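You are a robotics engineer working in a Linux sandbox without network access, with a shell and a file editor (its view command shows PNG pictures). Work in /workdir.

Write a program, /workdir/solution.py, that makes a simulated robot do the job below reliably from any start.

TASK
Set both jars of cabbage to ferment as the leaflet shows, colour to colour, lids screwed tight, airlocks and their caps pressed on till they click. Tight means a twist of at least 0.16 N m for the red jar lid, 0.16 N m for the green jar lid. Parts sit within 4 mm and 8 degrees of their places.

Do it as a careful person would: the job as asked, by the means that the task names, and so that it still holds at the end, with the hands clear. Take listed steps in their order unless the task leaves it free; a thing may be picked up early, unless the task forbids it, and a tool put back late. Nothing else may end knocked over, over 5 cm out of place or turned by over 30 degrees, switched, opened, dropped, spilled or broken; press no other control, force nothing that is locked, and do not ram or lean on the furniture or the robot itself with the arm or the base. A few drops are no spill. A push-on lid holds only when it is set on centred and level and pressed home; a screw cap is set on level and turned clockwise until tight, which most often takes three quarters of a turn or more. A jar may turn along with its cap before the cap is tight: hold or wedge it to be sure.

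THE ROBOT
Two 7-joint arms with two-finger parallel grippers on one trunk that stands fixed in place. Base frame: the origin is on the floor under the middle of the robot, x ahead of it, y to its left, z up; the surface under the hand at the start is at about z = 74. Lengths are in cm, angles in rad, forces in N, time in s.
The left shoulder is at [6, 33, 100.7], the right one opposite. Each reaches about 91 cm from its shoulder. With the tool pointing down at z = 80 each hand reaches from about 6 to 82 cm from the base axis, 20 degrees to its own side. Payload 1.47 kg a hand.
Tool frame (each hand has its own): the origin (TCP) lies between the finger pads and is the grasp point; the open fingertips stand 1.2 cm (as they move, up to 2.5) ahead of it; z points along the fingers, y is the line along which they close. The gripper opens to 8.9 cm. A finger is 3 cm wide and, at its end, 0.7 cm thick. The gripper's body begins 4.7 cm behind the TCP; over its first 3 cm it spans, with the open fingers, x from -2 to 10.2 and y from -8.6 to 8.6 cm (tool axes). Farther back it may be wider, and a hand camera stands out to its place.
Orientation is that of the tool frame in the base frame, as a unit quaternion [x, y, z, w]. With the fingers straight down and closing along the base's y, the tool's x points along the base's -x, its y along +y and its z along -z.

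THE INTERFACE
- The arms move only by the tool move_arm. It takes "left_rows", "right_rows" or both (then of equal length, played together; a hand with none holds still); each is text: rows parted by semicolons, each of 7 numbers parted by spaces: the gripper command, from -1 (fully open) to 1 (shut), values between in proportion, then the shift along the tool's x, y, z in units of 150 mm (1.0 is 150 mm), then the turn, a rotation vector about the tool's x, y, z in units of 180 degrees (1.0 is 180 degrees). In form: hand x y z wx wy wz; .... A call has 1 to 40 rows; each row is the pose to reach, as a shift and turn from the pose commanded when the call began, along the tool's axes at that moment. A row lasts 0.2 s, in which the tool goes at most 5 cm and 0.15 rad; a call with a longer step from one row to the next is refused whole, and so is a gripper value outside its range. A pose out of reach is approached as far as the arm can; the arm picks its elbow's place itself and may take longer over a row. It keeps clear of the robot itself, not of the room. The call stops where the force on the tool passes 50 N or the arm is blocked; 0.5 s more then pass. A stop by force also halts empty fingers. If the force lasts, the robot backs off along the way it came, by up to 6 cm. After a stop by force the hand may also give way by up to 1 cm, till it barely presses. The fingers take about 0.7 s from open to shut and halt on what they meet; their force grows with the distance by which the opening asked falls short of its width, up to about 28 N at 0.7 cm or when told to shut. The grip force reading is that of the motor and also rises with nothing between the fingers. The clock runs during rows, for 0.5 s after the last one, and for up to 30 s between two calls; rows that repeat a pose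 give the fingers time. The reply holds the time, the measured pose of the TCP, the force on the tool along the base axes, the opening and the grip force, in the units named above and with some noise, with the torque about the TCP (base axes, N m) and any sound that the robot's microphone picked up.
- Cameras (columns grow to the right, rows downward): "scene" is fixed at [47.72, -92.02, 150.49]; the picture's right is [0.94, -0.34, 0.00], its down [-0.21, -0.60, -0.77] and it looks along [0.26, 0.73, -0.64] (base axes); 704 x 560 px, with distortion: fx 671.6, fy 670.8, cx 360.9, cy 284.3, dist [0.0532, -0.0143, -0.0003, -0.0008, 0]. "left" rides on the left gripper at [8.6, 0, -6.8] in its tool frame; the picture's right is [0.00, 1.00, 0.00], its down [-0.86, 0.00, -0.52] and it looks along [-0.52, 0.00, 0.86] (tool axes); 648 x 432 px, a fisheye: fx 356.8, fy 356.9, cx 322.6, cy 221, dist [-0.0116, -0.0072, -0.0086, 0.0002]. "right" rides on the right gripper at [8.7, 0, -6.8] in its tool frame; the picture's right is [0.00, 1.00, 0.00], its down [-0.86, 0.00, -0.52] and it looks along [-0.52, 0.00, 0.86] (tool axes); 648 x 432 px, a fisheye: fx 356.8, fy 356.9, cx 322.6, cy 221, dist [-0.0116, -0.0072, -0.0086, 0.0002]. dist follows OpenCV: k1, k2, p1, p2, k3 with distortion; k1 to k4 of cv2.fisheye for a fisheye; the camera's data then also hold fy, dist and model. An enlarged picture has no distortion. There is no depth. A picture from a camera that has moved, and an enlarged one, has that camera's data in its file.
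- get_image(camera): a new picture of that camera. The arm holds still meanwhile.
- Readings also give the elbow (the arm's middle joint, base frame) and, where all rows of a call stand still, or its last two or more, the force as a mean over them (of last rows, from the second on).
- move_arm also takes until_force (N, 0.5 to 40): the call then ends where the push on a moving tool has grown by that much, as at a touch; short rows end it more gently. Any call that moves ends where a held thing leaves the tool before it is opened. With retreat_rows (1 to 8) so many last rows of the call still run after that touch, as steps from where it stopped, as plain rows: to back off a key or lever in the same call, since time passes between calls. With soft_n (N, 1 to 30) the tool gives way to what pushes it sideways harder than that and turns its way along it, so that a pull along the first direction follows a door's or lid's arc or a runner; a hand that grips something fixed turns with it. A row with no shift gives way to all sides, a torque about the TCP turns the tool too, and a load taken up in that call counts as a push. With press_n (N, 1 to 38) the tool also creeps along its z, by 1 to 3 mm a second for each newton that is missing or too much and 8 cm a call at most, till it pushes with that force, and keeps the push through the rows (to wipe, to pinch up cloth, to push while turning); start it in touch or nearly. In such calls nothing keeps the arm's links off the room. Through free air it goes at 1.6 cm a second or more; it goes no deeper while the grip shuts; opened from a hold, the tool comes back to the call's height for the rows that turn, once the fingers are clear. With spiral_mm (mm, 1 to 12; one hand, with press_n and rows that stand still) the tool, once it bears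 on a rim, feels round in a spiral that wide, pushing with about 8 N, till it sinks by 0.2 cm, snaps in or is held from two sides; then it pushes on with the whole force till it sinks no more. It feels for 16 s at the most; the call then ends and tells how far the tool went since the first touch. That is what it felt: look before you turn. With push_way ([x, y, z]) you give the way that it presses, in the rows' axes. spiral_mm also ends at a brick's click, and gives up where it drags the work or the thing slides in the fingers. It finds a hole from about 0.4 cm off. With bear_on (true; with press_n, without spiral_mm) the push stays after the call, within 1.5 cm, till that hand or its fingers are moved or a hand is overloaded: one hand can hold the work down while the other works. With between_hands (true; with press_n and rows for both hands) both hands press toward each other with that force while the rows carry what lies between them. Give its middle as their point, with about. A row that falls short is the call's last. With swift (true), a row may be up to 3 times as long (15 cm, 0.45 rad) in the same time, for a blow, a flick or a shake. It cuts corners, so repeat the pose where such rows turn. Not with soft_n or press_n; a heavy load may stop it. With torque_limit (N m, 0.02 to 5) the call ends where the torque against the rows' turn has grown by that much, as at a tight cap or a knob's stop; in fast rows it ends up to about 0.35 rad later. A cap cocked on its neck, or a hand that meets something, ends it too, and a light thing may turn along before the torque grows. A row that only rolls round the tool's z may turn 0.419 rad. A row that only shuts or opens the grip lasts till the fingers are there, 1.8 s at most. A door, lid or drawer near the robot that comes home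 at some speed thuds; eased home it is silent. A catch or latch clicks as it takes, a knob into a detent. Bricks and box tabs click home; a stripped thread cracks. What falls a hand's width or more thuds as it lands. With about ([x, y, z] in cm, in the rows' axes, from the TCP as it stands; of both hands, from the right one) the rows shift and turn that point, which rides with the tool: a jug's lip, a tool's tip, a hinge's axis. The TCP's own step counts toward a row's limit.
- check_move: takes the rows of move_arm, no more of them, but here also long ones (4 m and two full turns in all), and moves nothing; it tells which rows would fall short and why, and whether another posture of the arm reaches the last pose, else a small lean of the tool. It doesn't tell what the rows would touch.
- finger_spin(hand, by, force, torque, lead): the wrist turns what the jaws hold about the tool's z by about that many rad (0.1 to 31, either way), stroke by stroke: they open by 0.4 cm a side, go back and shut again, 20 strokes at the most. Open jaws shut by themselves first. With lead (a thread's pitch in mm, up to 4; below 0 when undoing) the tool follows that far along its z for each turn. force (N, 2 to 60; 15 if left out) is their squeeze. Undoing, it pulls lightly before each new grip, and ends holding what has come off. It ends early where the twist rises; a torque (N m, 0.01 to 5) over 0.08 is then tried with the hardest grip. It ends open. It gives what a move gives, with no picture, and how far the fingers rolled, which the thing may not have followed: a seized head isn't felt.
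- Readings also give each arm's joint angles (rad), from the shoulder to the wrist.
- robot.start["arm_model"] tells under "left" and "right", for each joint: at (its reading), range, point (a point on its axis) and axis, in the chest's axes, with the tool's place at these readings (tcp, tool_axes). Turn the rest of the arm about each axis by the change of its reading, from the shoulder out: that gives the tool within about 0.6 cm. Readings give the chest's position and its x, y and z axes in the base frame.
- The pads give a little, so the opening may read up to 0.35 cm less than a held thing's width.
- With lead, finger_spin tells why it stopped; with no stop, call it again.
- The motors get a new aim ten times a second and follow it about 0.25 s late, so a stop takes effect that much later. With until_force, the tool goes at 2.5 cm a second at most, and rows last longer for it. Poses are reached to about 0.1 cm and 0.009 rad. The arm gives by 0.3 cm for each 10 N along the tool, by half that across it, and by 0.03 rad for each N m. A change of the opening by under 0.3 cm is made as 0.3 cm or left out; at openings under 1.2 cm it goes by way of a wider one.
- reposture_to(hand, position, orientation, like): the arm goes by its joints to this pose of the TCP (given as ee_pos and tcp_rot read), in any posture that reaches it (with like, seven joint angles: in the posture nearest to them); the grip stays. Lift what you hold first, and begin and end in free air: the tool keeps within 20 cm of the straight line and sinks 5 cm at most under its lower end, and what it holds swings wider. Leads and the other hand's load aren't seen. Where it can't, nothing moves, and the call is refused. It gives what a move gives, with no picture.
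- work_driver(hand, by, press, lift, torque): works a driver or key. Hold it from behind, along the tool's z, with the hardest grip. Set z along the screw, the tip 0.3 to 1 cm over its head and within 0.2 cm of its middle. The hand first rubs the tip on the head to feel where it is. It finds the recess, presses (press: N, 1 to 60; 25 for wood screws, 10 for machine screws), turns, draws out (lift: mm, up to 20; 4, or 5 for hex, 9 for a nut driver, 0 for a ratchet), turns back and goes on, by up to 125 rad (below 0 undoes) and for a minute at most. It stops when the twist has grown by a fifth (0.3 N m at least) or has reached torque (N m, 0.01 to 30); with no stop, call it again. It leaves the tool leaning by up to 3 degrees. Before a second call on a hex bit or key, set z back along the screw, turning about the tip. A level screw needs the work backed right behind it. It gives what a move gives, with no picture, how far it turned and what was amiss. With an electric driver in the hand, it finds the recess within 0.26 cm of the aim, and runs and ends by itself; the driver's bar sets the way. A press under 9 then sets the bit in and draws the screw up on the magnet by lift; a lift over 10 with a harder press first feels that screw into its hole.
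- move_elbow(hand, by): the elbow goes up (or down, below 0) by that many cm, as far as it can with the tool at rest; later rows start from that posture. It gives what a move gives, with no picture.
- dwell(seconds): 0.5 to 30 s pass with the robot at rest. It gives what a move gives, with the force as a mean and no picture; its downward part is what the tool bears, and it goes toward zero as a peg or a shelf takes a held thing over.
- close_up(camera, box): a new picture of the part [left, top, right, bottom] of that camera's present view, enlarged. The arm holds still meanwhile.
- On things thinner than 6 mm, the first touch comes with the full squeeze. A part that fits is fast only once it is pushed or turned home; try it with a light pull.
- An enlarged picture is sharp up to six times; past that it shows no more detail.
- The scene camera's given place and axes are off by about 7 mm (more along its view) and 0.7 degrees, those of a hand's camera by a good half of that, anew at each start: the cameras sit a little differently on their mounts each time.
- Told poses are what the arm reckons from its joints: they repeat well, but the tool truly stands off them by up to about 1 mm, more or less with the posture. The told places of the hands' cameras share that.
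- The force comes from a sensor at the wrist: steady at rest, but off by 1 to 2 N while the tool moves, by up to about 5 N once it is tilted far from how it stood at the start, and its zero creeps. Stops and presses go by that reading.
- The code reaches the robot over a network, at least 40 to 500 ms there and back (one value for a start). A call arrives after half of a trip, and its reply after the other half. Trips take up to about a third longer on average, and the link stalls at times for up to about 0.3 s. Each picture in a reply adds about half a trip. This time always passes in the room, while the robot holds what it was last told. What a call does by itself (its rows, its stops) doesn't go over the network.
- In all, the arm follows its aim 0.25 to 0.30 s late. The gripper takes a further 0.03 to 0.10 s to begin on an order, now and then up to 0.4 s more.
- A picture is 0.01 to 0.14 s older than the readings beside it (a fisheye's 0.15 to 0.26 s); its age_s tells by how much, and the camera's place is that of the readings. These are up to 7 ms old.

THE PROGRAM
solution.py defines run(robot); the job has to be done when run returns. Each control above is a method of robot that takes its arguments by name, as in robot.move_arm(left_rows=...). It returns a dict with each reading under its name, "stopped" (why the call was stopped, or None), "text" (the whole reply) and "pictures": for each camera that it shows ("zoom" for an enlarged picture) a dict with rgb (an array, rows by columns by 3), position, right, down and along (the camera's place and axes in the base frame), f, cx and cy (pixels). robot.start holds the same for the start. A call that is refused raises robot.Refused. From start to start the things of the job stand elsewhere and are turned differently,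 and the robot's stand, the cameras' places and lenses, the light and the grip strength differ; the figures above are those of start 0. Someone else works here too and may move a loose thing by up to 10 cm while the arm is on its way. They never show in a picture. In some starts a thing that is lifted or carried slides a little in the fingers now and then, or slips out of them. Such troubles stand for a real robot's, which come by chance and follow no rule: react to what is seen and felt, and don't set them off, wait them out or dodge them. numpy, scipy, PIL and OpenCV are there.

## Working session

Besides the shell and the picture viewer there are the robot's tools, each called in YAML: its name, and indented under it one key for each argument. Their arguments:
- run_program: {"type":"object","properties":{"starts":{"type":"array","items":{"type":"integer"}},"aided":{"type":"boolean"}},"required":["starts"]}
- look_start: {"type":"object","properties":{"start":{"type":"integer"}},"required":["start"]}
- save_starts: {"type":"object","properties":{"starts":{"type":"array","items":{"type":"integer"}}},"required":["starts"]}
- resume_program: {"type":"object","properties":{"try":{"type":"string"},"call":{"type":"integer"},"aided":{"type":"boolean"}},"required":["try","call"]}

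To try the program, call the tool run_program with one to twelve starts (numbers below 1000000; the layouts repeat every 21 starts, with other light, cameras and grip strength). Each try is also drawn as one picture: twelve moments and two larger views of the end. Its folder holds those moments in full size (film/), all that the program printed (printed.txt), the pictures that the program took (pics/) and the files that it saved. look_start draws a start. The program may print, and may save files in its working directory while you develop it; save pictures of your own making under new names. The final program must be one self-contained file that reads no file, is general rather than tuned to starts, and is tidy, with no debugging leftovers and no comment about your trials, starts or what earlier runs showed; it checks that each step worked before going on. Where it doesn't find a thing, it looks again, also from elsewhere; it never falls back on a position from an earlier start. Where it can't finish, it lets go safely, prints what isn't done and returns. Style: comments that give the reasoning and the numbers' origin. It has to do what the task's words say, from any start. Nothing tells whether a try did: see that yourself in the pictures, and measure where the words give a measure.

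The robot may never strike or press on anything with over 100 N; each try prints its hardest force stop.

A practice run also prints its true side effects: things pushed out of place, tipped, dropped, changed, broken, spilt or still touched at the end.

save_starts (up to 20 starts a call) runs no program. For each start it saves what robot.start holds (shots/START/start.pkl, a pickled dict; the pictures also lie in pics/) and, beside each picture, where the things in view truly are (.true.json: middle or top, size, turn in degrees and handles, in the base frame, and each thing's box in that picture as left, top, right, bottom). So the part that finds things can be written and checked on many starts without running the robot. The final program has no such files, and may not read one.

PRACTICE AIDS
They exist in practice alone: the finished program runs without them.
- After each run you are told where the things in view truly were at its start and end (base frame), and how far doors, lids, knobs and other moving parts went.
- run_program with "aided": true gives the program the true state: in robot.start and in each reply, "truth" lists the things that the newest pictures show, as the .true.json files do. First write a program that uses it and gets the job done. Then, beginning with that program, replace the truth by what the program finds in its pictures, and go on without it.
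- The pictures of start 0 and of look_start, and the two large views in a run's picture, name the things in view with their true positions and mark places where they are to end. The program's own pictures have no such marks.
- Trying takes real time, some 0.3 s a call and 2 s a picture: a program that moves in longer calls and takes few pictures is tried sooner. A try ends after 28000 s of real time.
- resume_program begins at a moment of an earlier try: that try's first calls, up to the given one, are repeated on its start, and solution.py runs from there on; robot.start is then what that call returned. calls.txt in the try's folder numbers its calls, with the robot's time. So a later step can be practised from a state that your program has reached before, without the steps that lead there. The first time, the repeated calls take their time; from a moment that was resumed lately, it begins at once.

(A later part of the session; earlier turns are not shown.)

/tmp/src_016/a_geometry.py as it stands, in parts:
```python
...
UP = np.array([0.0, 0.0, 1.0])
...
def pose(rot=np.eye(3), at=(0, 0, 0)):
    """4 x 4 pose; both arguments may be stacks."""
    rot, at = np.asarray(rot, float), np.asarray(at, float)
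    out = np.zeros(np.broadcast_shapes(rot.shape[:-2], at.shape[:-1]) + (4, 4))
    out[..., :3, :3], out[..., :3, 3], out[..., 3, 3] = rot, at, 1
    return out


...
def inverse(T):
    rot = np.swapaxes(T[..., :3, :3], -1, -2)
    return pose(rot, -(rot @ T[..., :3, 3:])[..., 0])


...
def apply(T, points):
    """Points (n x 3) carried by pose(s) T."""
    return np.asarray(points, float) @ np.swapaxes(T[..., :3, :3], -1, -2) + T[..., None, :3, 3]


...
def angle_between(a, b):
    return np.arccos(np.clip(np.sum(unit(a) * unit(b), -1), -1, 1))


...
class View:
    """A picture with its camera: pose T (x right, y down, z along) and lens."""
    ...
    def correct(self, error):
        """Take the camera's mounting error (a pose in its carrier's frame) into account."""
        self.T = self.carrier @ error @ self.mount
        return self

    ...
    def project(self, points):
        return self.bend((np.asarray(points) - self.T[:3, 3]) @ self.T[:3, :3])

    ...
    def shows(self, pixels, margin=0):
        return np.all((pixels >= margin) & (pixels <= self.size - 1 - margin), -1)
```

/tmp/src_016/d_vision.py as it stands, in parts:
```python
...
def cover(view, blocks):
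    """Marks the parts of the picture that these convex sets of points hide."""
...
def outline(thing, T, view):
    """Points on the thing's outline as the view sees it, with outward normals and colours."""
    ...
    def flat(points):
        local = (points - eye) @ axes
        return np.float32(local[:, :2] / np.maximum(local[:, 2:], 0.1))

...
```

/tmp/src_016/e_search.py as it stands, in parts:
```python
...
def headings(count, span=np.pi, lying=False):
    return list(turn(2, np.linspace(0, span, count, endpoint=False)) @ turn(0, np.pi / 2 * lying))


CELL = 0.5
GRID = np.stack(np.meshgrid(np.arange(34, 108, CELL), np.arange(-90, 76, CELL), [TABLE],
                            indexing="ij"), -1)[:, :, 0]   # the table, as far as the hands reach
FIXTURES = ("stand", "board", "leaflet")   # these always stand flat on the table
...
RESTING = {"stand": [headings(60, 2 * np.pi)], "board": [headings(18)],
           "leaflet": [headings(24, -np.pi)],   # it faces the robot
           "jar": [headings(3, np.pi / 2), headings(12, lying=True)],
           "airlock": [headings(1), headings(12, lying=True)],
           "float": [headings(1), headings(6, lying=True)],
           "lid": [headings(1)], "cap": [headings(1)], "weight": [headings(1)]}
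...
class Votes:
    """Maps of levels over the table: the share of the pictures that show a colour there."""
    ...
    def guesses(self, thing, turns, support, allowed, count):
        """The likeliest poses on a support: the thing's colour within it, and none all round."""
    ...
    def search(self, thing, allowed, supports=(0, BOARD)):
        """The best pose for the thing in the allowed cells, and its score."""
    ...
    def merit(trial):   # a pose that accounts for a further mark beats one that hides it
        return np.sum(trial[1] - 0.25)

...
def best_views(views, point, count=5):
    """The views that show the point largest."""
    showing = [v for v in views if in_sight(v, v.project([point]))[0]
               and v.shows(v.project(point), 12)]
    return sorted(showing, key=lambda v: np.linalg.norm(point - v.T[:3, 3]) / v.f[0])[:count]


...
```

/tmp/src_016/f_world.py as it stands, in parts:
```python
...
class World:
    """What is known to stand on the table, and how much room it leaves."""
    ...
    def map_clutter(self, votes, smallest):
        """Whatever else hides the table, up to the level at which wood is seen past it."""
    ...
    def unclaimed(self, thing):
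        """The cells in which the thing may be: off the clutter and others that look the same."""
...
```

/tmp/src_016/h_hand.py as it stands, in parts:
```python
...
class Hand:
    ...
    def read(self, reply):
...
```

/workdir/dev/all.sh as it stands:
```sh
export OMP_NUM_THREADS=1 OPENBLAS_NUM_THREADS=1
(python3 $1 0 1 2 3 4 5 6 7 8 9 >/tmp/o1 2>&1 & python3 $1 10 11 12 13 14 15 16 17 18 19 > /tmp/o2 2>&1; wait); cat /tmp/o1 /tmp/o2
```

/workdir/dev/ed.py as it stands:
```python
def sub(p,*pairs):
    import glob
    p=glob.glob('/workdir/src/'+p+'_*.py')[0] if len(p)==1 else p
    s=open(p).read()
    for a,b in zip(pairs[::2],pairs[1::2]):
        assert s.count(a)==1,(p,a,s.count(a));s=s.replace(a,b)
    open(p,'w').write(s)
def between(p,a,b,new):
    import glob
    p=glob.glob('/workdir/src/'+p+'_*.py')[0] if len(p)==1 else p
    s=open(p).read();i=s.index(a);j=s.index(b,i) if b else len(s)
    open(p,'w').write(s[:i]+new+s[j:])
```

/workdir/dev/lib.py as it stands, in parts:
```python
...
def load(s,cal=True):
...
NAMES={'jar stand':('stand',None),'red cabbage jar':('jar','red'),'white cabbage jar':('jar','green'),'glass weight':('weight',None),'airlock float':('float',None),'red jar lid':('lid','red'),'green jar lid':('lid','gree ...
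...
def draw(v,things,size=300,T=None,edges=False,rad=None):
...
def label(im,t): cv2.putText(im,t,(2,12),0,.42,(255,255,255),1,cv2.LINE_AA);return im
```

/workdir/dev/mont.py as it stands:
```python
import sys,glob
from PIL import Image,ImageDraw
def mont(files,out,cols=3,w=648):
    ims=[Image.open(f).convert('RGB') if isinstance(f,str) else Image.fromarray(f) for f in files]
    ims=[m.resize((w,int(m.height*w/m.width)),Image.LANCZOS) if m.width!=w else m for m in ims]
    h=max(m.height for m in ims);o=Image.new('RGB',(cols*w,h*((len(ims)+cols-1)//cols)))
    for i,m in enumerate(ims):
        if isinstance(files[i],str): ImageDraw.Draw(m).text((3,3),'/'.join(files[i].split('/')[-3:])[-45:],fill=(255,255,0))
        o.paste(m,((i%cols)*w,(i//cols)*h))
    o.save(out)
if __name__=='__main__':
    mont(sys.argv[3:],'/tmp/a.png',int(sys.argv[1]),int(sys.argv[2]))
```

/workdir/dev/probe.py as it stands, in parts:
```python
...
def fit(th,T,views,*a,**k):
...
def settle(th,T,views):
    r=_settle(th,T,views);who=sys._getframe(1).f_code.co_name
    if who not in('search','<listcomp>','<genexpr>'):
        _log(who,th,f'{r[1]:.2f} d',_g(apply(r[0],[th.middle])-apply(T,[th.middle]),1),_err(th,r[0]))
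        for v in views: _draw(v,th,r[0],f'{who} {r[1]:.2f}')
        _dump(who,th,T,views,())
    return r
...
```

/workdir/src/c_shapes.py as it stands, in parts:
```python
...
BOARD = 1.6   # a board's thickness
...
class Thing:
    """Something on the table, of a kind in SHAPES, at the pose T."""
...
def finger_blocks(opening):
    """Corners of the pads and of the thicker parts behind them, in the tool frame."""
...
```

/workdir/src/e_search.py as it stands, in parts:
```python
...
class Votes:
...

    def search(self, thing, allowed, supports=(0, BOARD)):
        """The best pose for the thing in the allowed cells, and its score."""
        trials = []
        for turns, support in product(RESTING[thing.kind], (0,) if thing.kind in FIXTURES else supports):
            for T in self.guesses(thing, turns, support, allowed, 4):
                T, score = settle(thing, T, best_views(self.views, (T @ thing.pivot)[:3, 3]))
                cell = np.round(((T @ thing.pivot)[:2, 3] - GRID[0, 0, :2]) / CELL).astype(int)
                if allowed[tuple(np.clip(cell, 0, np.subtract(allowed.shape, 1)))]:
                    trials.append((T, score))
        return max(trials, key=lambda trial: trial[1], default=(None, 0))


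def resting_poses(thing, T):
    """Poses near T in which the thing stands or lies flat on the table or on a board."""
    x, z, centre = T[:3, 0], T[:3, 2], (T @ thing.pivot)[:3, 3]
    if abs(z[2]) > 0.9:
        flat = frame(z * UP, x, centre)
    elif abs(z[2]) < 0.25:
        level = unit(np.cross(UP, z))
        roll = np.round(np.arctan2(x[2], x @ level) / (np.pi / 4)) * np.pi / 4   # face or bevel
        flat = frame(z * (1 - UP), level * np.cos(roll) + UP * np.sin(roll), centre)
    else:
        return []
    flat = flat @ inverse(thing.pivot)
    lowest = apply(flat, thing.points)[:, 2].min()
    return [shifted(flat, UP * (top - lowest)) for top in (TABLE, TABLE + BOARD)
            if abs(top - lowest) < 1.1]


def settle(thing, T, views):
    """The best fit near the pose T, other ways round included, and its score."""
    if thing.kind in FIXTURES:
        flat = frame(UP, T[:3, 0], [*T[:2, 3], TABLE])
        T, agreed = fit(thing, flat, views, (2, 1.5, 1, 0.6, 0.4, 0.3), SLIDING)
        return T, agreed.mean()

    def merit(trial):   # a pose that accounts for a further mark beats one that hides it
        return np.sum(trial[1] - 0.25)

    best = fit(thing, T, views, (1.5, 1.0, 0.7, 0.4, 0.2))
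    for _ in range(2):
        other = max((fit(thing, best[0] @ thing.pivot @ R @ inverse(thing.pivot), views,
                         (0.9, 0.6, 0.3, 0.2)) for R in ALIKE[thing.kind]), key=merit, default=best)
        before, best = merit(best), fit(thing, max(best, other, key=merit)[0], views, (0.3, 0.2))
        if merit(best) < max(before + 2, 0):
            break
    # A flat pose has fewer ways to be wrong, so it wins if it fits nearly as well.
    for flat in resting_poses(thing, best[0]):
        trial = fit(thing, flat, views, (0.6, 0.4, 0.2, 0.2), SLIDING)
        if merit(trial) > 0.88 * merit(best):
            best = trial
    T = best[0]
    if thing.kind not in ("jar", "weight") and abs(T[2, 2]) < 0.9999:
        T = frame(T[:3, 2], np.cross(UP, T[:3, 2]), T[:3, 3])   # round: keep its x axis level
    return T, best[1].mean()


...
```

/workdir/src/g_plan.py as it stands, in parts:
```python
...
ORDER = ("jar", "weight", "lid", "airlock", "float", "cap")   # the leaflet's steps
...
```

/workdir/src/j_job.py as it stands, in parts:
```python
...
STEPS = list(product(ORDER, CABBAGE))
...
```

View /workdir/runs/016_start11/film.png

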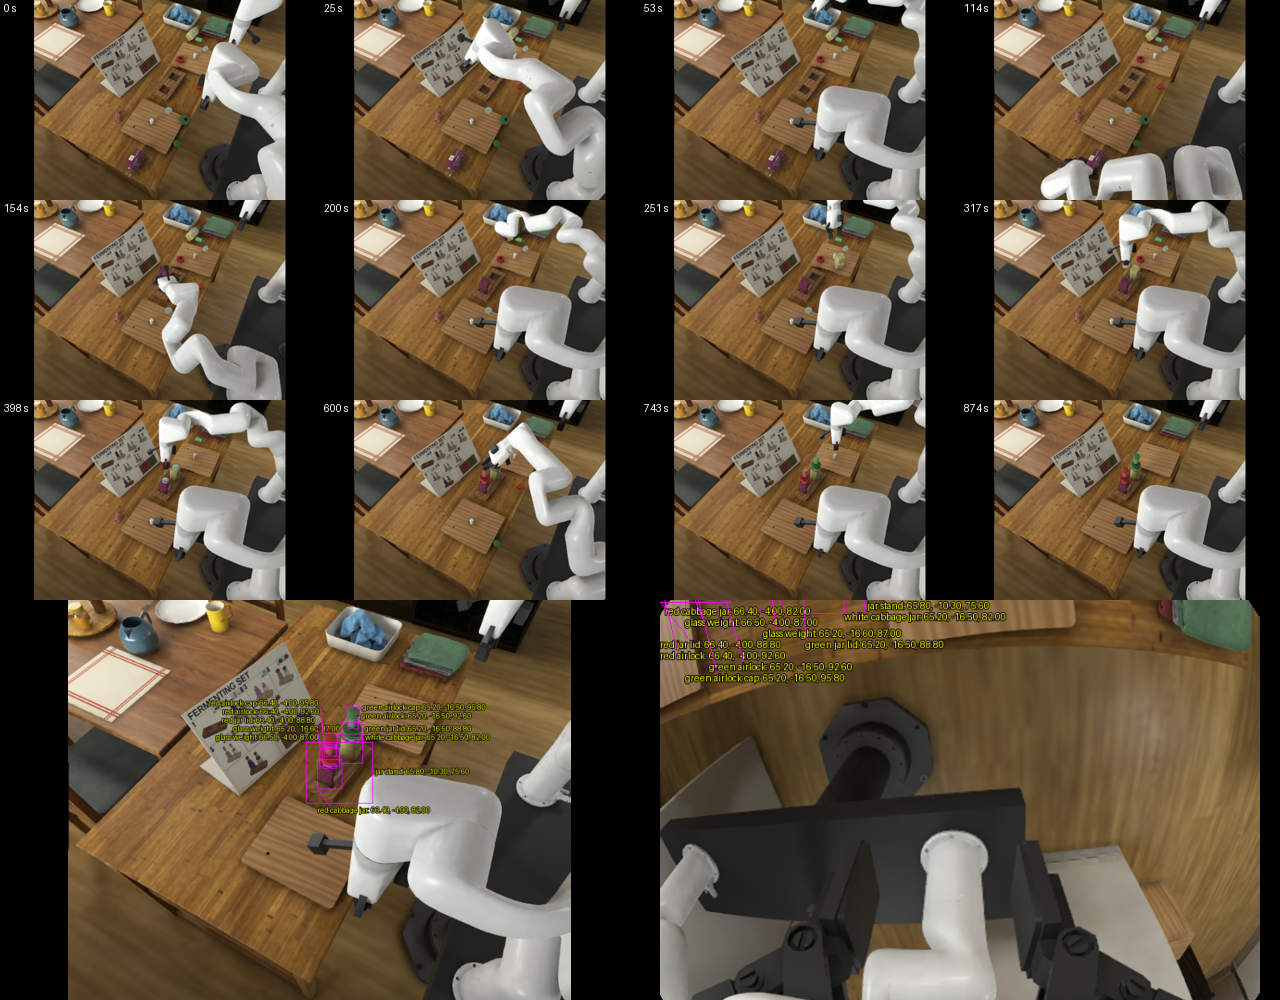

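```bash
cd /workdir && cat > dev/stats.py <<'E'
import sys,glob,re,collections,numpy as np
S=collections.defaultdict(list);R=collections.defaultdict(list);P=collections.defaultdict(list)
for f in sorted(sum([glob.glob(f'/workdir/runs/{p}_*/log.txt') for p in sys.argv[1:]],[])):
    L=open(f).read().split('\n');base=None;mh=[]
    for l in L:
        m=re.match(r'\d+ c\d+ (locate|grasp|sight_base|measure_hold|sits) (?:red |green )?(\w+) ([\d.]+)',l)
        if '==== STEP' in l: step=l.split()[4]
        if 'heard=snap' in l: P[step].append((re.search(r'un=(\d+)',l) or [0,'?'])[1])
        if 'fingers rolled' in l: P['spin'].append(re.search(r'rolled=([\d.]{3})',l)[1]+('' if 'torque' in l else '!'))
        if not m: continue
        e=np.array(l.split('err')[1].split()[:3],float) if 'err' in l else None
        if m[1]=='measure_hold':
            mh.append((float(m[3]),e))
            if len(mh)<2: continue
            sc,e=mh[int(mh[1][0]>1.1*mh[0][0])];mh=[];S[m[1],m[2]].append(sc)
            if base is not None and e is not None: R[m[2]].append(np.hypot(*(e-base)[:2]))
            base=None;continue
        S[m[1],m[2]].append(float(m[3]));base=e if m[1]=='sight_base' else None
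for k in sorted(S): v=np.sort(S[k]);print(*k,len(v),'low',*(v[:5]*100).round().astype(int),'med',int(np.median(v)*100))
for k in R: v=np.sort(R[k]);print('relative error',k,'med %.2f'%np.median(v),'worst',v[-5:].round(2))
for k in P: print(k,*P[k])
E
python3 dev/stats.py 016; awk '/STEP float green/{f=1} /STEP cap/{f=0} f' runs/016_start0/log.txt | grep -E -v " \. .*(repo|w [0-9.]+$)" | cut -c1-130 | head -44
```

```text
grasp airlock 21 low 1 53 66 69 73 med 87
grasp cap 17 low 0 70 81 90 92 med 94
grasp float 18 low 70 78 80 80 83 med 90
grasp jar 21 low 40 40 42 43 45 med 49
grasp lid 22 low 82 85 86 86 87 med 91
grasp weight 19 low 55 58 66 67 67 med 69
locate airlock 22 low 8 65 82 83 84 med 87
locate cap 18 low 0 78 82 88 88 med 93
locate float 20 low 0 37 72 80 80 med 88
locate jar 22 low 19 47 47 47 50 med 56
locate lid 22 low 82 83 85 86 86 med 89
locate weight 19 low 57 59 61 61 62 med 65
measure_hold airlock 21 low 19 22 45 64 67 med 75
measure_hold cap 16 low 81 82 88 89 89 med 92
measure_hold float 26 low 25 28 60 70 70 med 86
measure_hold jar 28 low 20 20 43 44 46 med 59
measure_hold lid 22 low 79 80 80 86 86 med 89
measure_hold weight 19 low 58 67 71 72 73 med 80
sight_base airlock 39 low 52 62 64 64 64 med 70
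sight_base jar 32 low 24 28 29 29 29 med 39
sight_base lid 16 low 47 72 78 79 80 med 88
sight_base stand 22 low 65 65 66 66 69 med 83
sits airlock 17 low 32 55 57 57 58 med 63
sits cap 16 low 59 69 69 69 74 med 77
sits dome 24 low 43 43 47 49 52 med 71
sits jar 16 low 40 45 46 46 47 med 48
sits lid 16 low 81 89 89 90 91 med 92
sits weight 16 low 66 66 67 67 69 med 72
relative error jar med 0.13 worst [0.25 0.26 0.29 0.62 0.7 ]
relative error weight med 0.08 worst [0.11 0.14 0.16 0.17 0.17]
relative error lid med 0.09 worst [0.13 0.13 0.14 0.18 0.31]
relative error airlock med 0.05 worst [0.09 0.1  0.1  0.11 0.12]
relative error float med 0.06 worst [0.47 0.57 0.57 0.78 1.26]
relative error cap med 0.06 worst [0.08 0.09 0.1  0.11 0.11]
spin 6.2 5.4 6.0 6.2 6.2 6.3 6.1 6.2 6.2 6.0 6.2 6.1 6.2 6.2 6.2 5.4
airlock 22 28 22 22 28 28 22 22 28 28 22 39 22 22 ? 39
cap 28 28 14 28 14 28 28 14 28 14 28 28 14 14 14 28
712 c318 ==== STEP float green
718 c323 locate float 0.93 d -0.0 -0.0 -0.0 at 64.6 -38.5 77.5 t0 err 0.11 -0.05 0.04 t0
718 c323 PLAN float right tilt 0 hold 0 w2.2 open 3.8 final True cost 0.1
723 c326 grasp float 0.96 n31 d 0.02 -0.00 0.04 r0.1 at 64.6 -38.6 77.6 t0 err 0.12 -0.05 0.07 t0
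726 c327   . r move 64.56 -38.55 80.56 F 0.3 -0.3 -0.4 M 0.04 0.04 0.01 w 3.84 un=6
736 c334 sight_base green airlock 0.64 n66 d -0.23 -0.31 0.02 r6.9 at 63.6 -15.3 92.6 t0 err 0.08 -0.09 0.01 t0
736 c335 measure_hold float 0.79 n21 d 0.46 -0.03 0.78 r0.0 at 64.2 -9.0 99.6 t0 err 0.52 0.08 0.78 t0
736 c335 measure_hold float 0.80 n22 d 0.42 -0.06 0.58 r7.4 at 63.9 -9.1 99.4 t7 err 0.24 -0.01 0.56 t0
744 c339 sight_base green airlock 0.73 n69 d -0.02 0.00 0.01 r3.6 at 63.6 -15.3 92.6 t0 err 0.06 -0.09 0.02 t0
744 c340 measure_hold float 0.76 n22 d -0.36 -0.14 -0.70 r0.0 at 59.2 -11.4 98.3 t0 err 0.09 -0.05 0.05 t0
744 c340 measure_hold float 0.78 n21 d -0.34 -0.13 -0.62 r1.9 at 59.3 -11.3 98.3 t2 err 0.18 -0.03 0.13 t0
744 c340 SETBACK the float has slid too far in the fingers
747 c341   . r move 59.12 -11.22 103.15 F 0.2 -0.1 -0.4 M 0.00 0.02 0.00 w 2.13 un=8
751 c344 measure_hold float 0.89 n22 d -0.01 0.05 0.06 r0.0 at 63.6 -31.5 80.5 t0 err 0.10 -0.15 0.12 t0
751 c344 measure_hold float 0.88 n22 d -0.01 0.05 0.05 r0.3 at 63.6 -31.5 80.5 t0 err 0.09 -0.15 0.12 t0
754 c345   . r move 63.58 -31.38 81.12 F 0.4 0.0 0.0 M -0.01 0.05 0.01 w 2.13 un=4
756 c346   . r move 63.61 -31.40 80.57 F 0.5 -0.1 0.3 M 0.00 0.05 0.00 w 2.13 un=3 stopped=FORCE
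759 c348 ==== STEP float green
765 c352 locate float 0.95 d -0.0 0.1 -0.1 at 63.6 -31.5 77.5 t0 err 0.12 -0.08 0.04 t0
765 c352 PLAN float right tilt 0 hold 0 w2.2 open 3.8 final True cost 0.1
767 c354 grasp float 0.94 n31 d 0.01 -0.00 0.05 r0.1 at 63.6 -31.5 77.6 t0 err 0.13 -0.08 0.08 t0
770 c355   . r move 63.65 -31.48 80.53 F 0.1 -0.1 0.0 M 0.01 0.01 0.01 w 3.84 un=6
780 c362 sight_base green airlock 0.66 n71 d 0.00 0.01 -0.01 r2.0 at 63.6 -15.3 92.6 t0 err 0.06 -0.08 0.01 t0
780 c363 measure_hold float 0.70 n21 d 0.40 0.04 0.78 r0.0 at 64.0 -21.4 99.7 t0 err 0.49 0.11 0.74 t0
780 c363 measure_hold float 0.71 n21 d 0.37 0.02 0.60 r6.2 at 63.8 -21.5 99.6 t6 err 0.26 0.02 0.56 t0
788 c367 sight_base green airlock 0.67 n71 d 0.02 -0.03 -0.00 r0.2 at 63.6 -15.3 92.6 t0 err 0.08 -0.11 0.01 t0
788 c368 measure_hold float 0.60 n21 d 0.08 0.07 0.17 r0.0 at 63.7 -21.3 99.2 t0 err 0.58 0.17 0.90 t0
788 c368 measure_hold float 0.61 n21 d 0.06 0.06 0.06 r3.8 at 63.5 -21.4 99.1 t4 err 0.44 0.11 0.79 t0
797 c371   . r move 63.14 -15.49 99.47 F 0.4 -0.8 0.4 M -0.05 0.03 0.01 w 2.13 un=3 stopped=FORCE
804 c376 sight_base green airlock 0.64 n72 d -0.06 0.09 -0.01 r1.1 at 63.5 -15.2 92.6 t0 err 0.12 -0.12 -0.01 t0
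804 c377 measure_hold float 0.70 n20 d 0.05 -0.05 0.01 r0.0 at 63.5 -21.3 99.0 t0 err 0.61 0.17 0.98 t1
804 c377 measure_hold float 0.69 n21 d 0.02 -0.07 -0.10 r3.4 at 63.4 -21.4 98.9 t3 err 0.47 0.11 0.87 t1
811 c380   . r move 63.04 -15.31 101.08 F 0.2 -0.8 0.5 M 0.08 0.06 0.00 w 2.13 un=3 stopped=FORCE
817 c385   . r move 63.09 -15.46 99.75 F 0.8 0.4 0.5 M 0.03 0.00 0.00 w 2.13 un=3 stopped=FORCE
821 c388   . r move 63.20 -15.11 100.64 F 1.1 0.1 1.2 M 0.05 0.01 0.00 w 2.13 un=3 stopped=FORCE
825 c391   . r move 62.98 -15.15 100.70 F 1.1 0.0 0.5 M 0.08 0.01 0.01 w 2.13 un=3 stopped=FORCE
828 c394   . r move 62.92 -15.33 100.71 F 1.2 0.2 0.8 M 0.06 0.04 0.00 w 2.13 un=3 stopped=FORCE
832 c397   . r move 62.88 -15.47 100.74 F 1.0 0.4 0.9 M 0.02 0.01 0.00 w 2.13 un=3 stopped=FORCE
838 c401   . r move 63.11 -15.53 100.74 F 1.1 0.5 1.1 M 0.03 0.05 0.00 w 2.13 un=3 stopped=FORCE
844 c406 sight_base green airlock 0.71 n72 d -0.00 -0.03 0.01 r2.0 at 63.5 -15.3 92.6 t0 err 0.12 -0.05 0.01 t0
844 c407 measure_hold float 0.25 n23 d 0.15 -0.16 0.13 r0.0 at 63.7 -21.5 99.1 t0 err 1.36 0.15 0.55 t35
844 c407 measure_hold float 0.24 n23 d 0.29 -0.15 0.06 r9.1 at 63.5 -21.5 99.0 t9 err 1.21 0.06 0.45 t35
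852 c411 sight_base green airlock 0.68 n67 d 0.00 -0.01 0.01 r2.7 at 63.5 -15.3 92.6 t0 err 0.12 -0.06 0.02 t0
852 c412 measure_hold float 0.24 n17 d -0.68 -0.07 0.12 r0.0 at 66.9 -19.4 99.0 t0 err 0.60 0.34 0.54 t35
```

```bash
cd /workdir && for x in "2 green" "4 red" "4 green"; do set -- $x; echo "# $x"; awk "/==== STEP/{f=0} /STEP jar $2/{f=1} f" runs/016_start$1/log.txt | grep -E "PLAN|sight|measure|sits|un=3" | sed -E 's/ w [0-9.]+ un=3 stopped=FORCE//' | cut -c1-130 | tail -15; done; sed -n '/c39 /,/c47 /p' runs/016_start5/log.txt | cut -c1-130
```

```text
# 2 green
149 c60 PLAN green jar right tilt 0 hold 0 w6.0 open 7.6 final True cost 0.0
168 c71 sight_base stand 0.83 n195 d 0.00 -0.06 -0.06 r0.1 at 62.2 -3.9 75.6 t0 err 0.07 0.00 -0.00 t0
168 c72 measure_hold green jar 0.60 n120 d 0.09 0.00 0.31 r0.0 at 58.0 -4.0 94.1 t0 err 0.25 0.04 0.21 t0
168 c72 measure_hold green jar 0.62 n119 d 0.04 0.01 0.33 r0.5 at 58.0 -4.0 94.1 t1 err 0.25 0.05 0.23 t0
176 c75   . r move 61.82 -10.11 86.22 F 0.6 0.1 -4.6 M -0.01 -0.07 0.00
183 c80 sight_base stand 0.84 n195 d 0.02 0.04 0.00 r0.0 at 62.2 -3.9 75.6 t0 err 0.09 0.05 0.00 t0
183 c81 measure_hold green jar 0.61 n120 d 0.03 0.01 -0.08 r0.0 at 57.8 -3.9 93.9 t0 err 0.20 -0.03 0.25 t1
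183 c81 measure_hold green jar 0.60 n120 d 0.00 0.01 -0.07 r0.2 at 57.8 -3.9 93.9 t0 err 0.20 -0.03 0.26 t1
191 c84   . r move 61.77 -10.03 86.11 F 0.8 0.1 -4.6 M -0.01 -0.05 -0.01
196 c88   . r move 61.90 -10.10 86.35 F -0.7 0.5 -3.4 M -0.01 0.06 0.01
202 c93   . r move 61.87 -9.97 86.28 F -0.2 -1.2 -5.2 M -0.17 0.02 -0.01
207 c96   . r move 61.70 -9.95 86.45 F 0.1 -0.4 -2.8 M -0.08 0.04 0.01
212 c100   . r move 61.63 -10.03 86.40 F 1.3 0.0 -2.8 M -0.02 -0.06 -0.02
221 c104   . r move 61.75 -10.21 84.88 F 0.1 0.1 -2.1 M 0.00 0.02 0.00
224 c107 sits green jar 0.48 n87 d -0.34 0.10 -0.05 r1.9 at 61.7 -10.1 82.0 t2 err -0.08 0.03 -0.01 t0
# 4 red
109 c35 PLAN red jar right tilt 2 hold 0 w6.0 open 7.6 final True cost 0.1
131 c45 sight_base stand 0.96 n193 d 0.03 -0.04 -0.01 r0.1 at 65.0 -14.2 75.6 t0 err 0.08 -0.10 -0.01 t0
131 c46 measure_hold red jar 0.62 n121 d 0.03 0.06 0.12 r0.0 at 61.0 -1.9 86.8 t0 err 0.16 -0.01 0.14 t2
131 c46 measure_hold red jar 0.60 n123 d 0.12 0.05 0.13 r0.6 at 61.0 -1.9 86.9 t0 err 0.18 -0.02 0.16 t2
140 c50   . r move 64.92 -8.15 86.31 F 0.2 -0.5 -5.1 M -0.28 0.01 0.00
148 c55 sight_base stand 0.96 n193 d -0.01 -0.01 0.01 r0.0 at 65.0 -14.2 75.6 t0 err 0.07 -0.11 0.00 t0
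148 c56 measure_hold red jar 0.62 n123 d -0.01 -0.09 -0.08 r0.0 at 61.0 -2.1 86.7 t0 err 0.21 -0.09 0.13 t2
148 c56 measure_hold red jar 0.61 n124 d 0.07 -0.09 -0.09 r0.7 at 61.0 -2.1 86.7 t1 err 0.22 -0.10 0.11 t2
157 c60   . r move 64.96 -8.00 86.49 F -0.4 -0.7 -4.0 M -0.18 0.04 0.03
162 c63   . r move 65.13 -8.03 86.55 F -0.5 0.4 -3.4 M -0.11 -0.01 0.00
166 c66   . r move 65.04 -7.83 86.74 F 0.2 -0.4 -4.6 M -0.11 -0.04 0.00
171 c69   . r move 64.87 -7.87 86.63 F 0.1 -0.8 -3.4 M -0.11 0.02 0.02
176 c72   . r move 64.82 -7.99 86.56 F 0.8 0.3 -4.5 M -0.06 -0.09 0.01
184 c75   . r move 64.90 -8.15 85.07 F -0.1 0.5 -2.9 M -0.12 0.05 0.01
187 c78 sits red jar 0.47 n87 d -0.69 0.29 -0.21 r3.4 at 64.7 -7.9 81.8 t3 err -0.15 0.04 -0.17 t0
# 4 green
308 c131   . r move 63.38 -20.18 83.39 F 1.0 0.4 -3.1 M -0.02 0.16 -0.09
314 c134   . r move 63.24 -20.06 83.62 F 1.3 -0.7 -3.5 M -0.10 0.10 -0.10
322 c139   . r move 63.08 -20.14 83.47 F 1.8 -0.6 -3.1 M -0.09 0.08 -0.15
328 c142   . r move 62.97 -20.23 83.46 F 0.6 0.2 -2.6 M -0.11 0.13 -0.10
335 c146   . r move 63.11 -20.37 83.43 F 0.8 0.5 -3.0 M -0.01 0.12 -0.07
343 c150   . r move 63.31 -20.34 83.41 F 0.7 0.3 -2.8 M 0.00 0.16 -0.07
356 c155 sight_base stand 0.66 n155 d -0.00 0.02 -0.01 r0.0 at 65.0 -14.2 75.6 t0 err 0.15 -0.10 -0.01 t0
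356 c156 measure_hold green jar 0.41 n70 d 0.03 0.02 0.02 r0.0 at 65.1 -20.4 86.9 t0 err 0.76 -0.20 -0.52 t9
356 c156 measure_hold green jar 0.46 n70 d -1.27 0.12 0.39 r8.0 at 64.7 -20.3 87.2 t8 err 0.41 -0.11 -0.23 t9
368 c160 sight_base stand 0.71 n163 d 0.01 -0.00 -0.01 r0.0 at 65.0 -14.2 75.6 t0 err 0.16 -0.10 -0.02 t0
368 c161 measure_hold green jar 0.44 n72 d 0.07 -0.02 0.10 r0.0 at 65.0 -22.3 90.0 t0 err 0.45 -0.14 -0.03 t0
368 c161 measure_hold green jar 0.45 n72 d 1.35 -0.00 0.32 r7.4 at 65.4 -22.3 90.1 t8 err 0.86 -0.11 0.13 t0
376 c164   . r move 63.50 -20.28 83.26 F 3.6 0.7 -3.2 M -0.01 0.00 -0.08
386 c167   . r move 63.85 -20.26 81.60 F 0.1 0.6 -2.8 M -0.04 0.12 -0.05
390 c170 sits green jar 0.61 n147 d 0.10 -0.06 -0.02 r0.5 at 65.1 -20.4 82.0 t0 err 0.16 -0.22 0.01 t0
122 c39   . r repo 57.99 9.23 93.81 F -0.2 0.0 -0.8 M -0.01 -0.02 -0.01 w 7.59
122 c40 grasp red jar 0.46 n88 d 0.05 -0.06 -0.09 r0.3 at 58.0 9.1 82.4 t0 err 0.05 -0.17 -0.04 t0
128 c41   . r move 57.93 9.16 85.32 F -0.2 -0.2 -0.3 M 0.01 -0.03 0.00 w 7.59 un=6
129 c42   . r move 57.98 9.19 85.38 F -2.1 0.2 0.1 M -0.01 0.08 0.00 w 6.0
131 c43   . r move 57.97 9.10 88.44 F 1.7 -0.8 1.2 M 0.01 -0.02 -0.01 w 5.28
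134 c44   . r dwel 57.96 9.11 88.45 F 2.1 -1.0 2.1 M -0.01 -0.07 -0.01 w 5.28
134 c44 SETBACK the red jar has turned in the fingers
136 c45   . r move 57.97 9.17 90.33 F -0.3 -0.2 -4.7 M 0.01 -0.03 -0.01 w 5.28 un=8
138 c46   . r move 53.56 13.29 88.43 F 0.8 -0.9 -2.1 M 0.01 -0.03 -0.01 w 5.28
138 c47 measure_hold red jar 0.20 n61 d 0.30 -0.04 0.18 r0.0 at 53.9 13.2 85.8 t0 err 0.16 -0.15 3.27 t0
```

```bash
cd /workdir && cat >> dev/lib.py <<'E'
def fits(pattern,who=None,kind=None):
    for f in sorted(glob.glob(f'runs/{pattern}/fits.pkl')):
        h=open(f,'rb')
        while True:
            try: d=pickle.load(h)
            except Exception: break
            if who and d['who']!=who or kind and d['kind']!=kind: continue
            V=[]
            for w in d['views']:
                v=View.__new__(View);v.__dict__=dict(w,rgb=cv2.imdecode(w['rgb'],1),hidden=cv2.imdecode(w['hidden'],0));V.append(v)
            d['views']=V;d['run']=f.split('/')[1];th=d['thing']=Thing(d['kind'],d['colour'],d['T'])
            ts=[t for t in d['truth'] if NAMES[t['name']]==(th.kind,th.colour)];d['true']=min(ts,key=lambda t:np.linalg.norm(th.centre-t['centre'])) if ts else None
            yield d
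E
python3 - <<'E'
exec(open('/workdir/dev/lib.py').read())
ims=[]
for pat,kind,ns in(('016_start0','float',(335,340,363,407)),('016_start4','jar',range(40,170)),('016_start5','jar',(47,)),('016_start*','airlock',None)):
    for d in fits(pat,'measure_hold',kind):
        T,a=fit(d['thing'],d['T'],d['views'],*d['args'])
        if (ns and d['n'] in ns) or (not ns and a.mean()<.5):
            v=d['views'][0];v.rgb=np.uint8(v.rgb*(1-.3*v.hidden[...,None]));im=draw(v,d['thing'],0,T);k=240/max(im.shape);ims.append(label(cv2.resize(im,None,fx=k,fy=k,interpolation=cv2.INTER_AREA),f"{d['run'][9:]} c{d['n']} {a.mean():.2f}"))
            for p in v.project(outline(d['thing'],T,v)[0])*k: cv2.circle(ims[-1],tuple(np.int32(p)),1,(0,0,255),-1)
mont(ims,'/tmp/a.png',7,200)
E
```

```text
(no output)
```

View /tmp/a.png

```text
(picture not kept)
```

```bash
cd /workdir && ls runs/016_start5/pics | head -36 | tr '\n' ' '; cat runs/016_start5/pics/002_*.json | head -c 600; grep -c "def fits" dev/lib.py; grep "float" runs/016_start5/log.txt | grep -E "locate|STOCK" | cut -c1-120
```

```text
000_left.json 000_left.png 000_right.json 000_right.png 000_scene.json 000_scene.png 004_scene.json 004_scene.png 006_left.json 006_left.png 010_left.json 010_left.png 013_left.json 013_left.png 016_left.json 016_left.png 018_left.json 018_left.png 021_left.json 021_left.png 025_right.json 025_right.png 029_right.json 029_right.png 031_right.json 031_right.png 034_right.json 034_right.png 036_right.json 036_right.png 039_right.json 039_right.png 043_left.json 043_left.png 046_left.json 046_left.png 1
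77 c31 STOCK float at 100.9 -75.5 78.1 t66 err 39.92 -34.58 0.62 t0
647 c270 locate float 0.80 d -0.1 0.1 -0.0 at 61.1 -41.0 77.5 t0 err 0.06 -0.13 0.04 t0
685 c289 locate float 0.00 d 0.0 0.0 0.0 at 100.9 -75.5 78.1 t66 err 35.62 -68.58 -14.98 t0
742 c316 locate float 0.37 d -0.5 -1.4 -0.7 at 50.0 -69.9 78.9 t22 err -15.28 -62.96 -14.23 t0
801 c342 locate float 0.85 d -0.1 0.0 0.0 at 63.9 19.6 77.5 t0 err 0.04 0.04 0.04 t0cat: 'runs/016_start5/pics/002_*.json': No such file or directory
```

```bash
cd /workdir && cat runs/016_start5/pics/006_left.json | tr -d ' \n' | head -c 500; cat >> dev/lib.py <<'E'
def survey_of(run):
    import json
    sts=pickle.load(open(f'runs/{run}/states.pkl','rb'));st=sts['start'];cams=[v for k,v in sts.items() if k!='start'][0]['cams'];V=[]
    for f in [f for f in sorted(glob.glob(f'runs/{run}/pics/*.json'),key=lambda f:int(f.split('/')[-1].split('_')[0])) if '/000_' not in f][:13]:
        j=json.load(open(f));c=f.split('_')[-1][:-5];j['rgb']=cv2.imread(f[:-4]+'png')[...,::-1].copy();car=None
        if c!='scene':
            T0=pose(Rotation.from_quat(st[c+'_tcp_rot']).as_matrix(),st[c+'_ee_pos']);car=View(j,c).T@inverse(View(st['pictures'][c],c,T0).mount)
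        v=View(j,c,car).correct(cams[c][0]);v.gain=cams[c][1];V.append(v)
        if c!='scene': cover(v,[apply(v.carrier,b) for b in finger_blocks(8.88)])
    return V,st.get('truth')
E
python3 - <<'E'
exec(open('/workdir/dev/lib.py').read())
V,tr=survey_of('016_start5');vo=Votes(V);th=Thing('float');th.T=pose(at=(63.9,19.6,75.6))
print(settle(th,th.T,best_views(V,th.centre))[1])
al=np.ones(GRID.shape[:2],bool)
for T in vo.guesses(th,headings(1),BOARD,al,12): print(T[:3,3],round(settle(th,T,best_views(V,T[:3,3]))[1],2))
mont([draw(v,th,200,rad=4) for v in V if v.shows(v.project(th.centre),10)],'/tmp/a.png',7,200)
E
```

```text
{"position":[66.05,40.06,121.99],"right":[0.16,-0.9861,-0.0458],"down":[-0.9835,-0.1552,-0.093],"along":[0.0846,0.0599,-0.9946],"f":356.8,"cx":322.6,"cy":221.0,"fy":356.9,"dist":[-0.0116,-0.0072,-0.0086,0.0002],"model":"fisheye","age_s":0.247}0.5745179009498032
[ 61.   -41.    75.57] 0.7
[ 45.5  -24.    75.57] 0.36
[50.    6.   75.57] 0.36
[ 50.   -70.    75.57] 0.43
[ 87.   -27.    75.57] 0.2
[ 67.   -69.    75.57] 0.34
[ 98.5  -90.    75.57] 0.33
[ 76.   -71.5   75.57] 0.21
[100.5  -79.    75.57] 0.3
[ 99.5  -86.    75.57] 0.26
[64.   20.   75.57] 0.57
[ 57.   -70.    75.57] 0.27
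```

View /tmp/a.png

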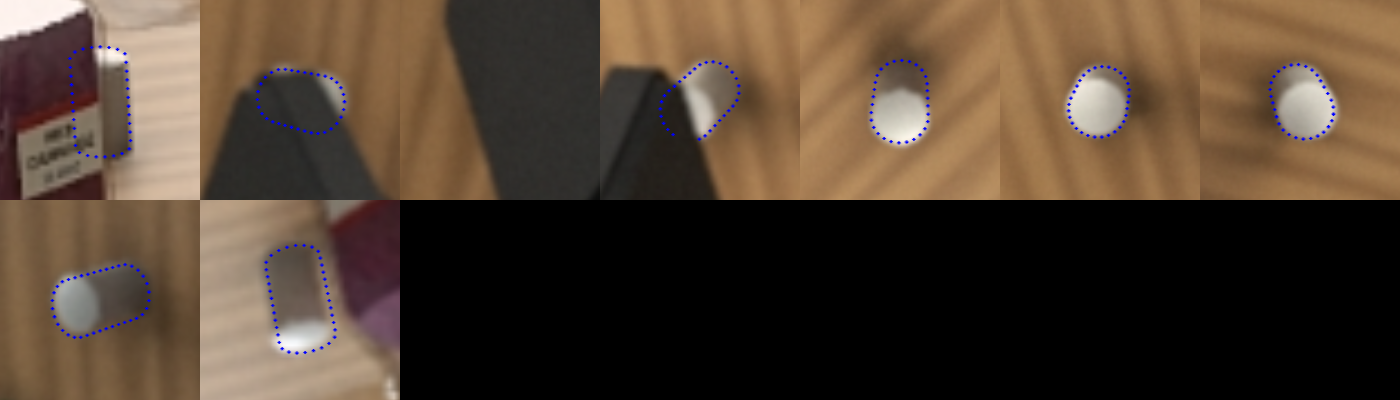

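```bash
cd /workdir && python3 - <<'E'
exec(open('dev/ed.py').read())
between('e','''    def search(self''','''def resting_poses''','''    def search(self, thing, allowed, supports=(0, BOARD)):
        """The best pose for the thing in the allowed cells, and its score."""
        rough, trials = [], []
        for turns, support in product(RESTING[thing.kind], (0,) if thing.kind in FIXTURES else supports):
            for rank, T in enumerate(self.guesses(thing, turns, support, allowed, 14)):
                views = best_views(self.views, (T @ thing.pivot)[:3, 3])
                agreed = fit(thing, T, views, (1.2, 0.8, 0.5, 0.3))[1]
                rough.append((agreed.mean() + (rank == 0), T, views))
        for _, T, views in sorted(rough, key=lambda guess: -guess[0])[:10]:
            T, score = settle(thing, T, views)
            cell = np.round(((T @ thing.pivot)[:2, 3] - GRID[0, 0, :2]) / CELL).astype(int)
            if allowed[tuple(np.clip(cell, 0, np.subtract(allowed.shape, 1)))]:
                trials.append((T, score))
        return max(trials, key=lambda trial: trial[1], default=(None, 0))


''')
sub('e','''        if merit(trial) > 0.88 * merit(best):''','''        if merit(trial) > (0.7 if thing.kind == "jar" and flat[2, 2] > 0.9 else 0.88) * merit(best):''')
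E
cat > dev/det2.py <<'E'
exec(open('dev/lib.py').read())
runs=sorted(r.split('/')[1] for r in glob.glob('runs/*/states.pkl') if r.split('/')[1]>=os.environ.get('FROM','016'))
for run in runs[int(sys.argv[1])>0::2]:
    try: V,tr=survey_of(run)
    except Exception as e: print(run,'skip');continue
    if not tr or len(V)<13 or V[0].camera!='scene': continue
    t0=time.time();W=World();W.things=[Thing('stand'),Thing('board'),Thing('board'),Thing('leaflet')]+[Thing(k,None if k in('weight','float') else c) for k,c in STEPS];vo=Votes(V);row=[]
    for kinds,sm in((FIXTURES,10.5),(ORDER,3.5)):
        for th in W.things:
            if th.kind not in kinds: continue
            th.T,sc=vo.search(th,W.unclaimed(th))
            ts=[t for t in tr if NAMES.get(t['name'])==(th.kind,th.colour)]
            if th.T is None: row.append(f'{th}:NONE');continue
            if len(ts)<(2 if th.kind in('board','weight','float') else 1):
                if sc<.45: row.append(f'{th}:{sc:.2f}?')
                continue
            t=min(ts,key=lambda t:np.linalg.norm(th.centre-t['centre']));e=np.linalg.norm(th.centre-t['centre']);dt=np.degrees(angle_between(th.T[:3,2],UP))-t['tilt']
            if e>.5 or abs(dt)>8 or sc<.42: row.append(f'{th}:{sc:.2f}'+(f' e{e:.1f}' if e>.5 else '')+(f' t{dt:.0f}' if abs(dt)>8 else ''))
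        W.map_clutter(vo,sm)
    print(run,f'{time.time()-t0:.0f}s',' | '.join(row))
E
bash dev/all.sh dev/det2.py; bash dev/all.sh dev/det.py | tr '\n' ';'
```

```text
016_start0 27s 
016_start11 34s green cap:0.82 t19
016_start2 25s 
016_start4 28s 
016_start1 29s 
016_start12 27s green airlock:0.60 e0.7
016_start3 30s 
016_start5 24s 
0 28.9;1 31.1;2 28.8 rJA:45e0.6t8;3 30.5;4 32.3 rJA:44;5 26.7;6 35.3;7 45.2;8 38.9 BO:58e0.3;9 39.4;10 33.6;11 36.6;12 28.2;13 30.7;14 35.4;15 32.2 rJA:44;16 43.0 gJA:78e0.4;17 37.0 rJA:43e0.6t8;18 36.0 rJA:43e0.7t11;19 38.7;
```

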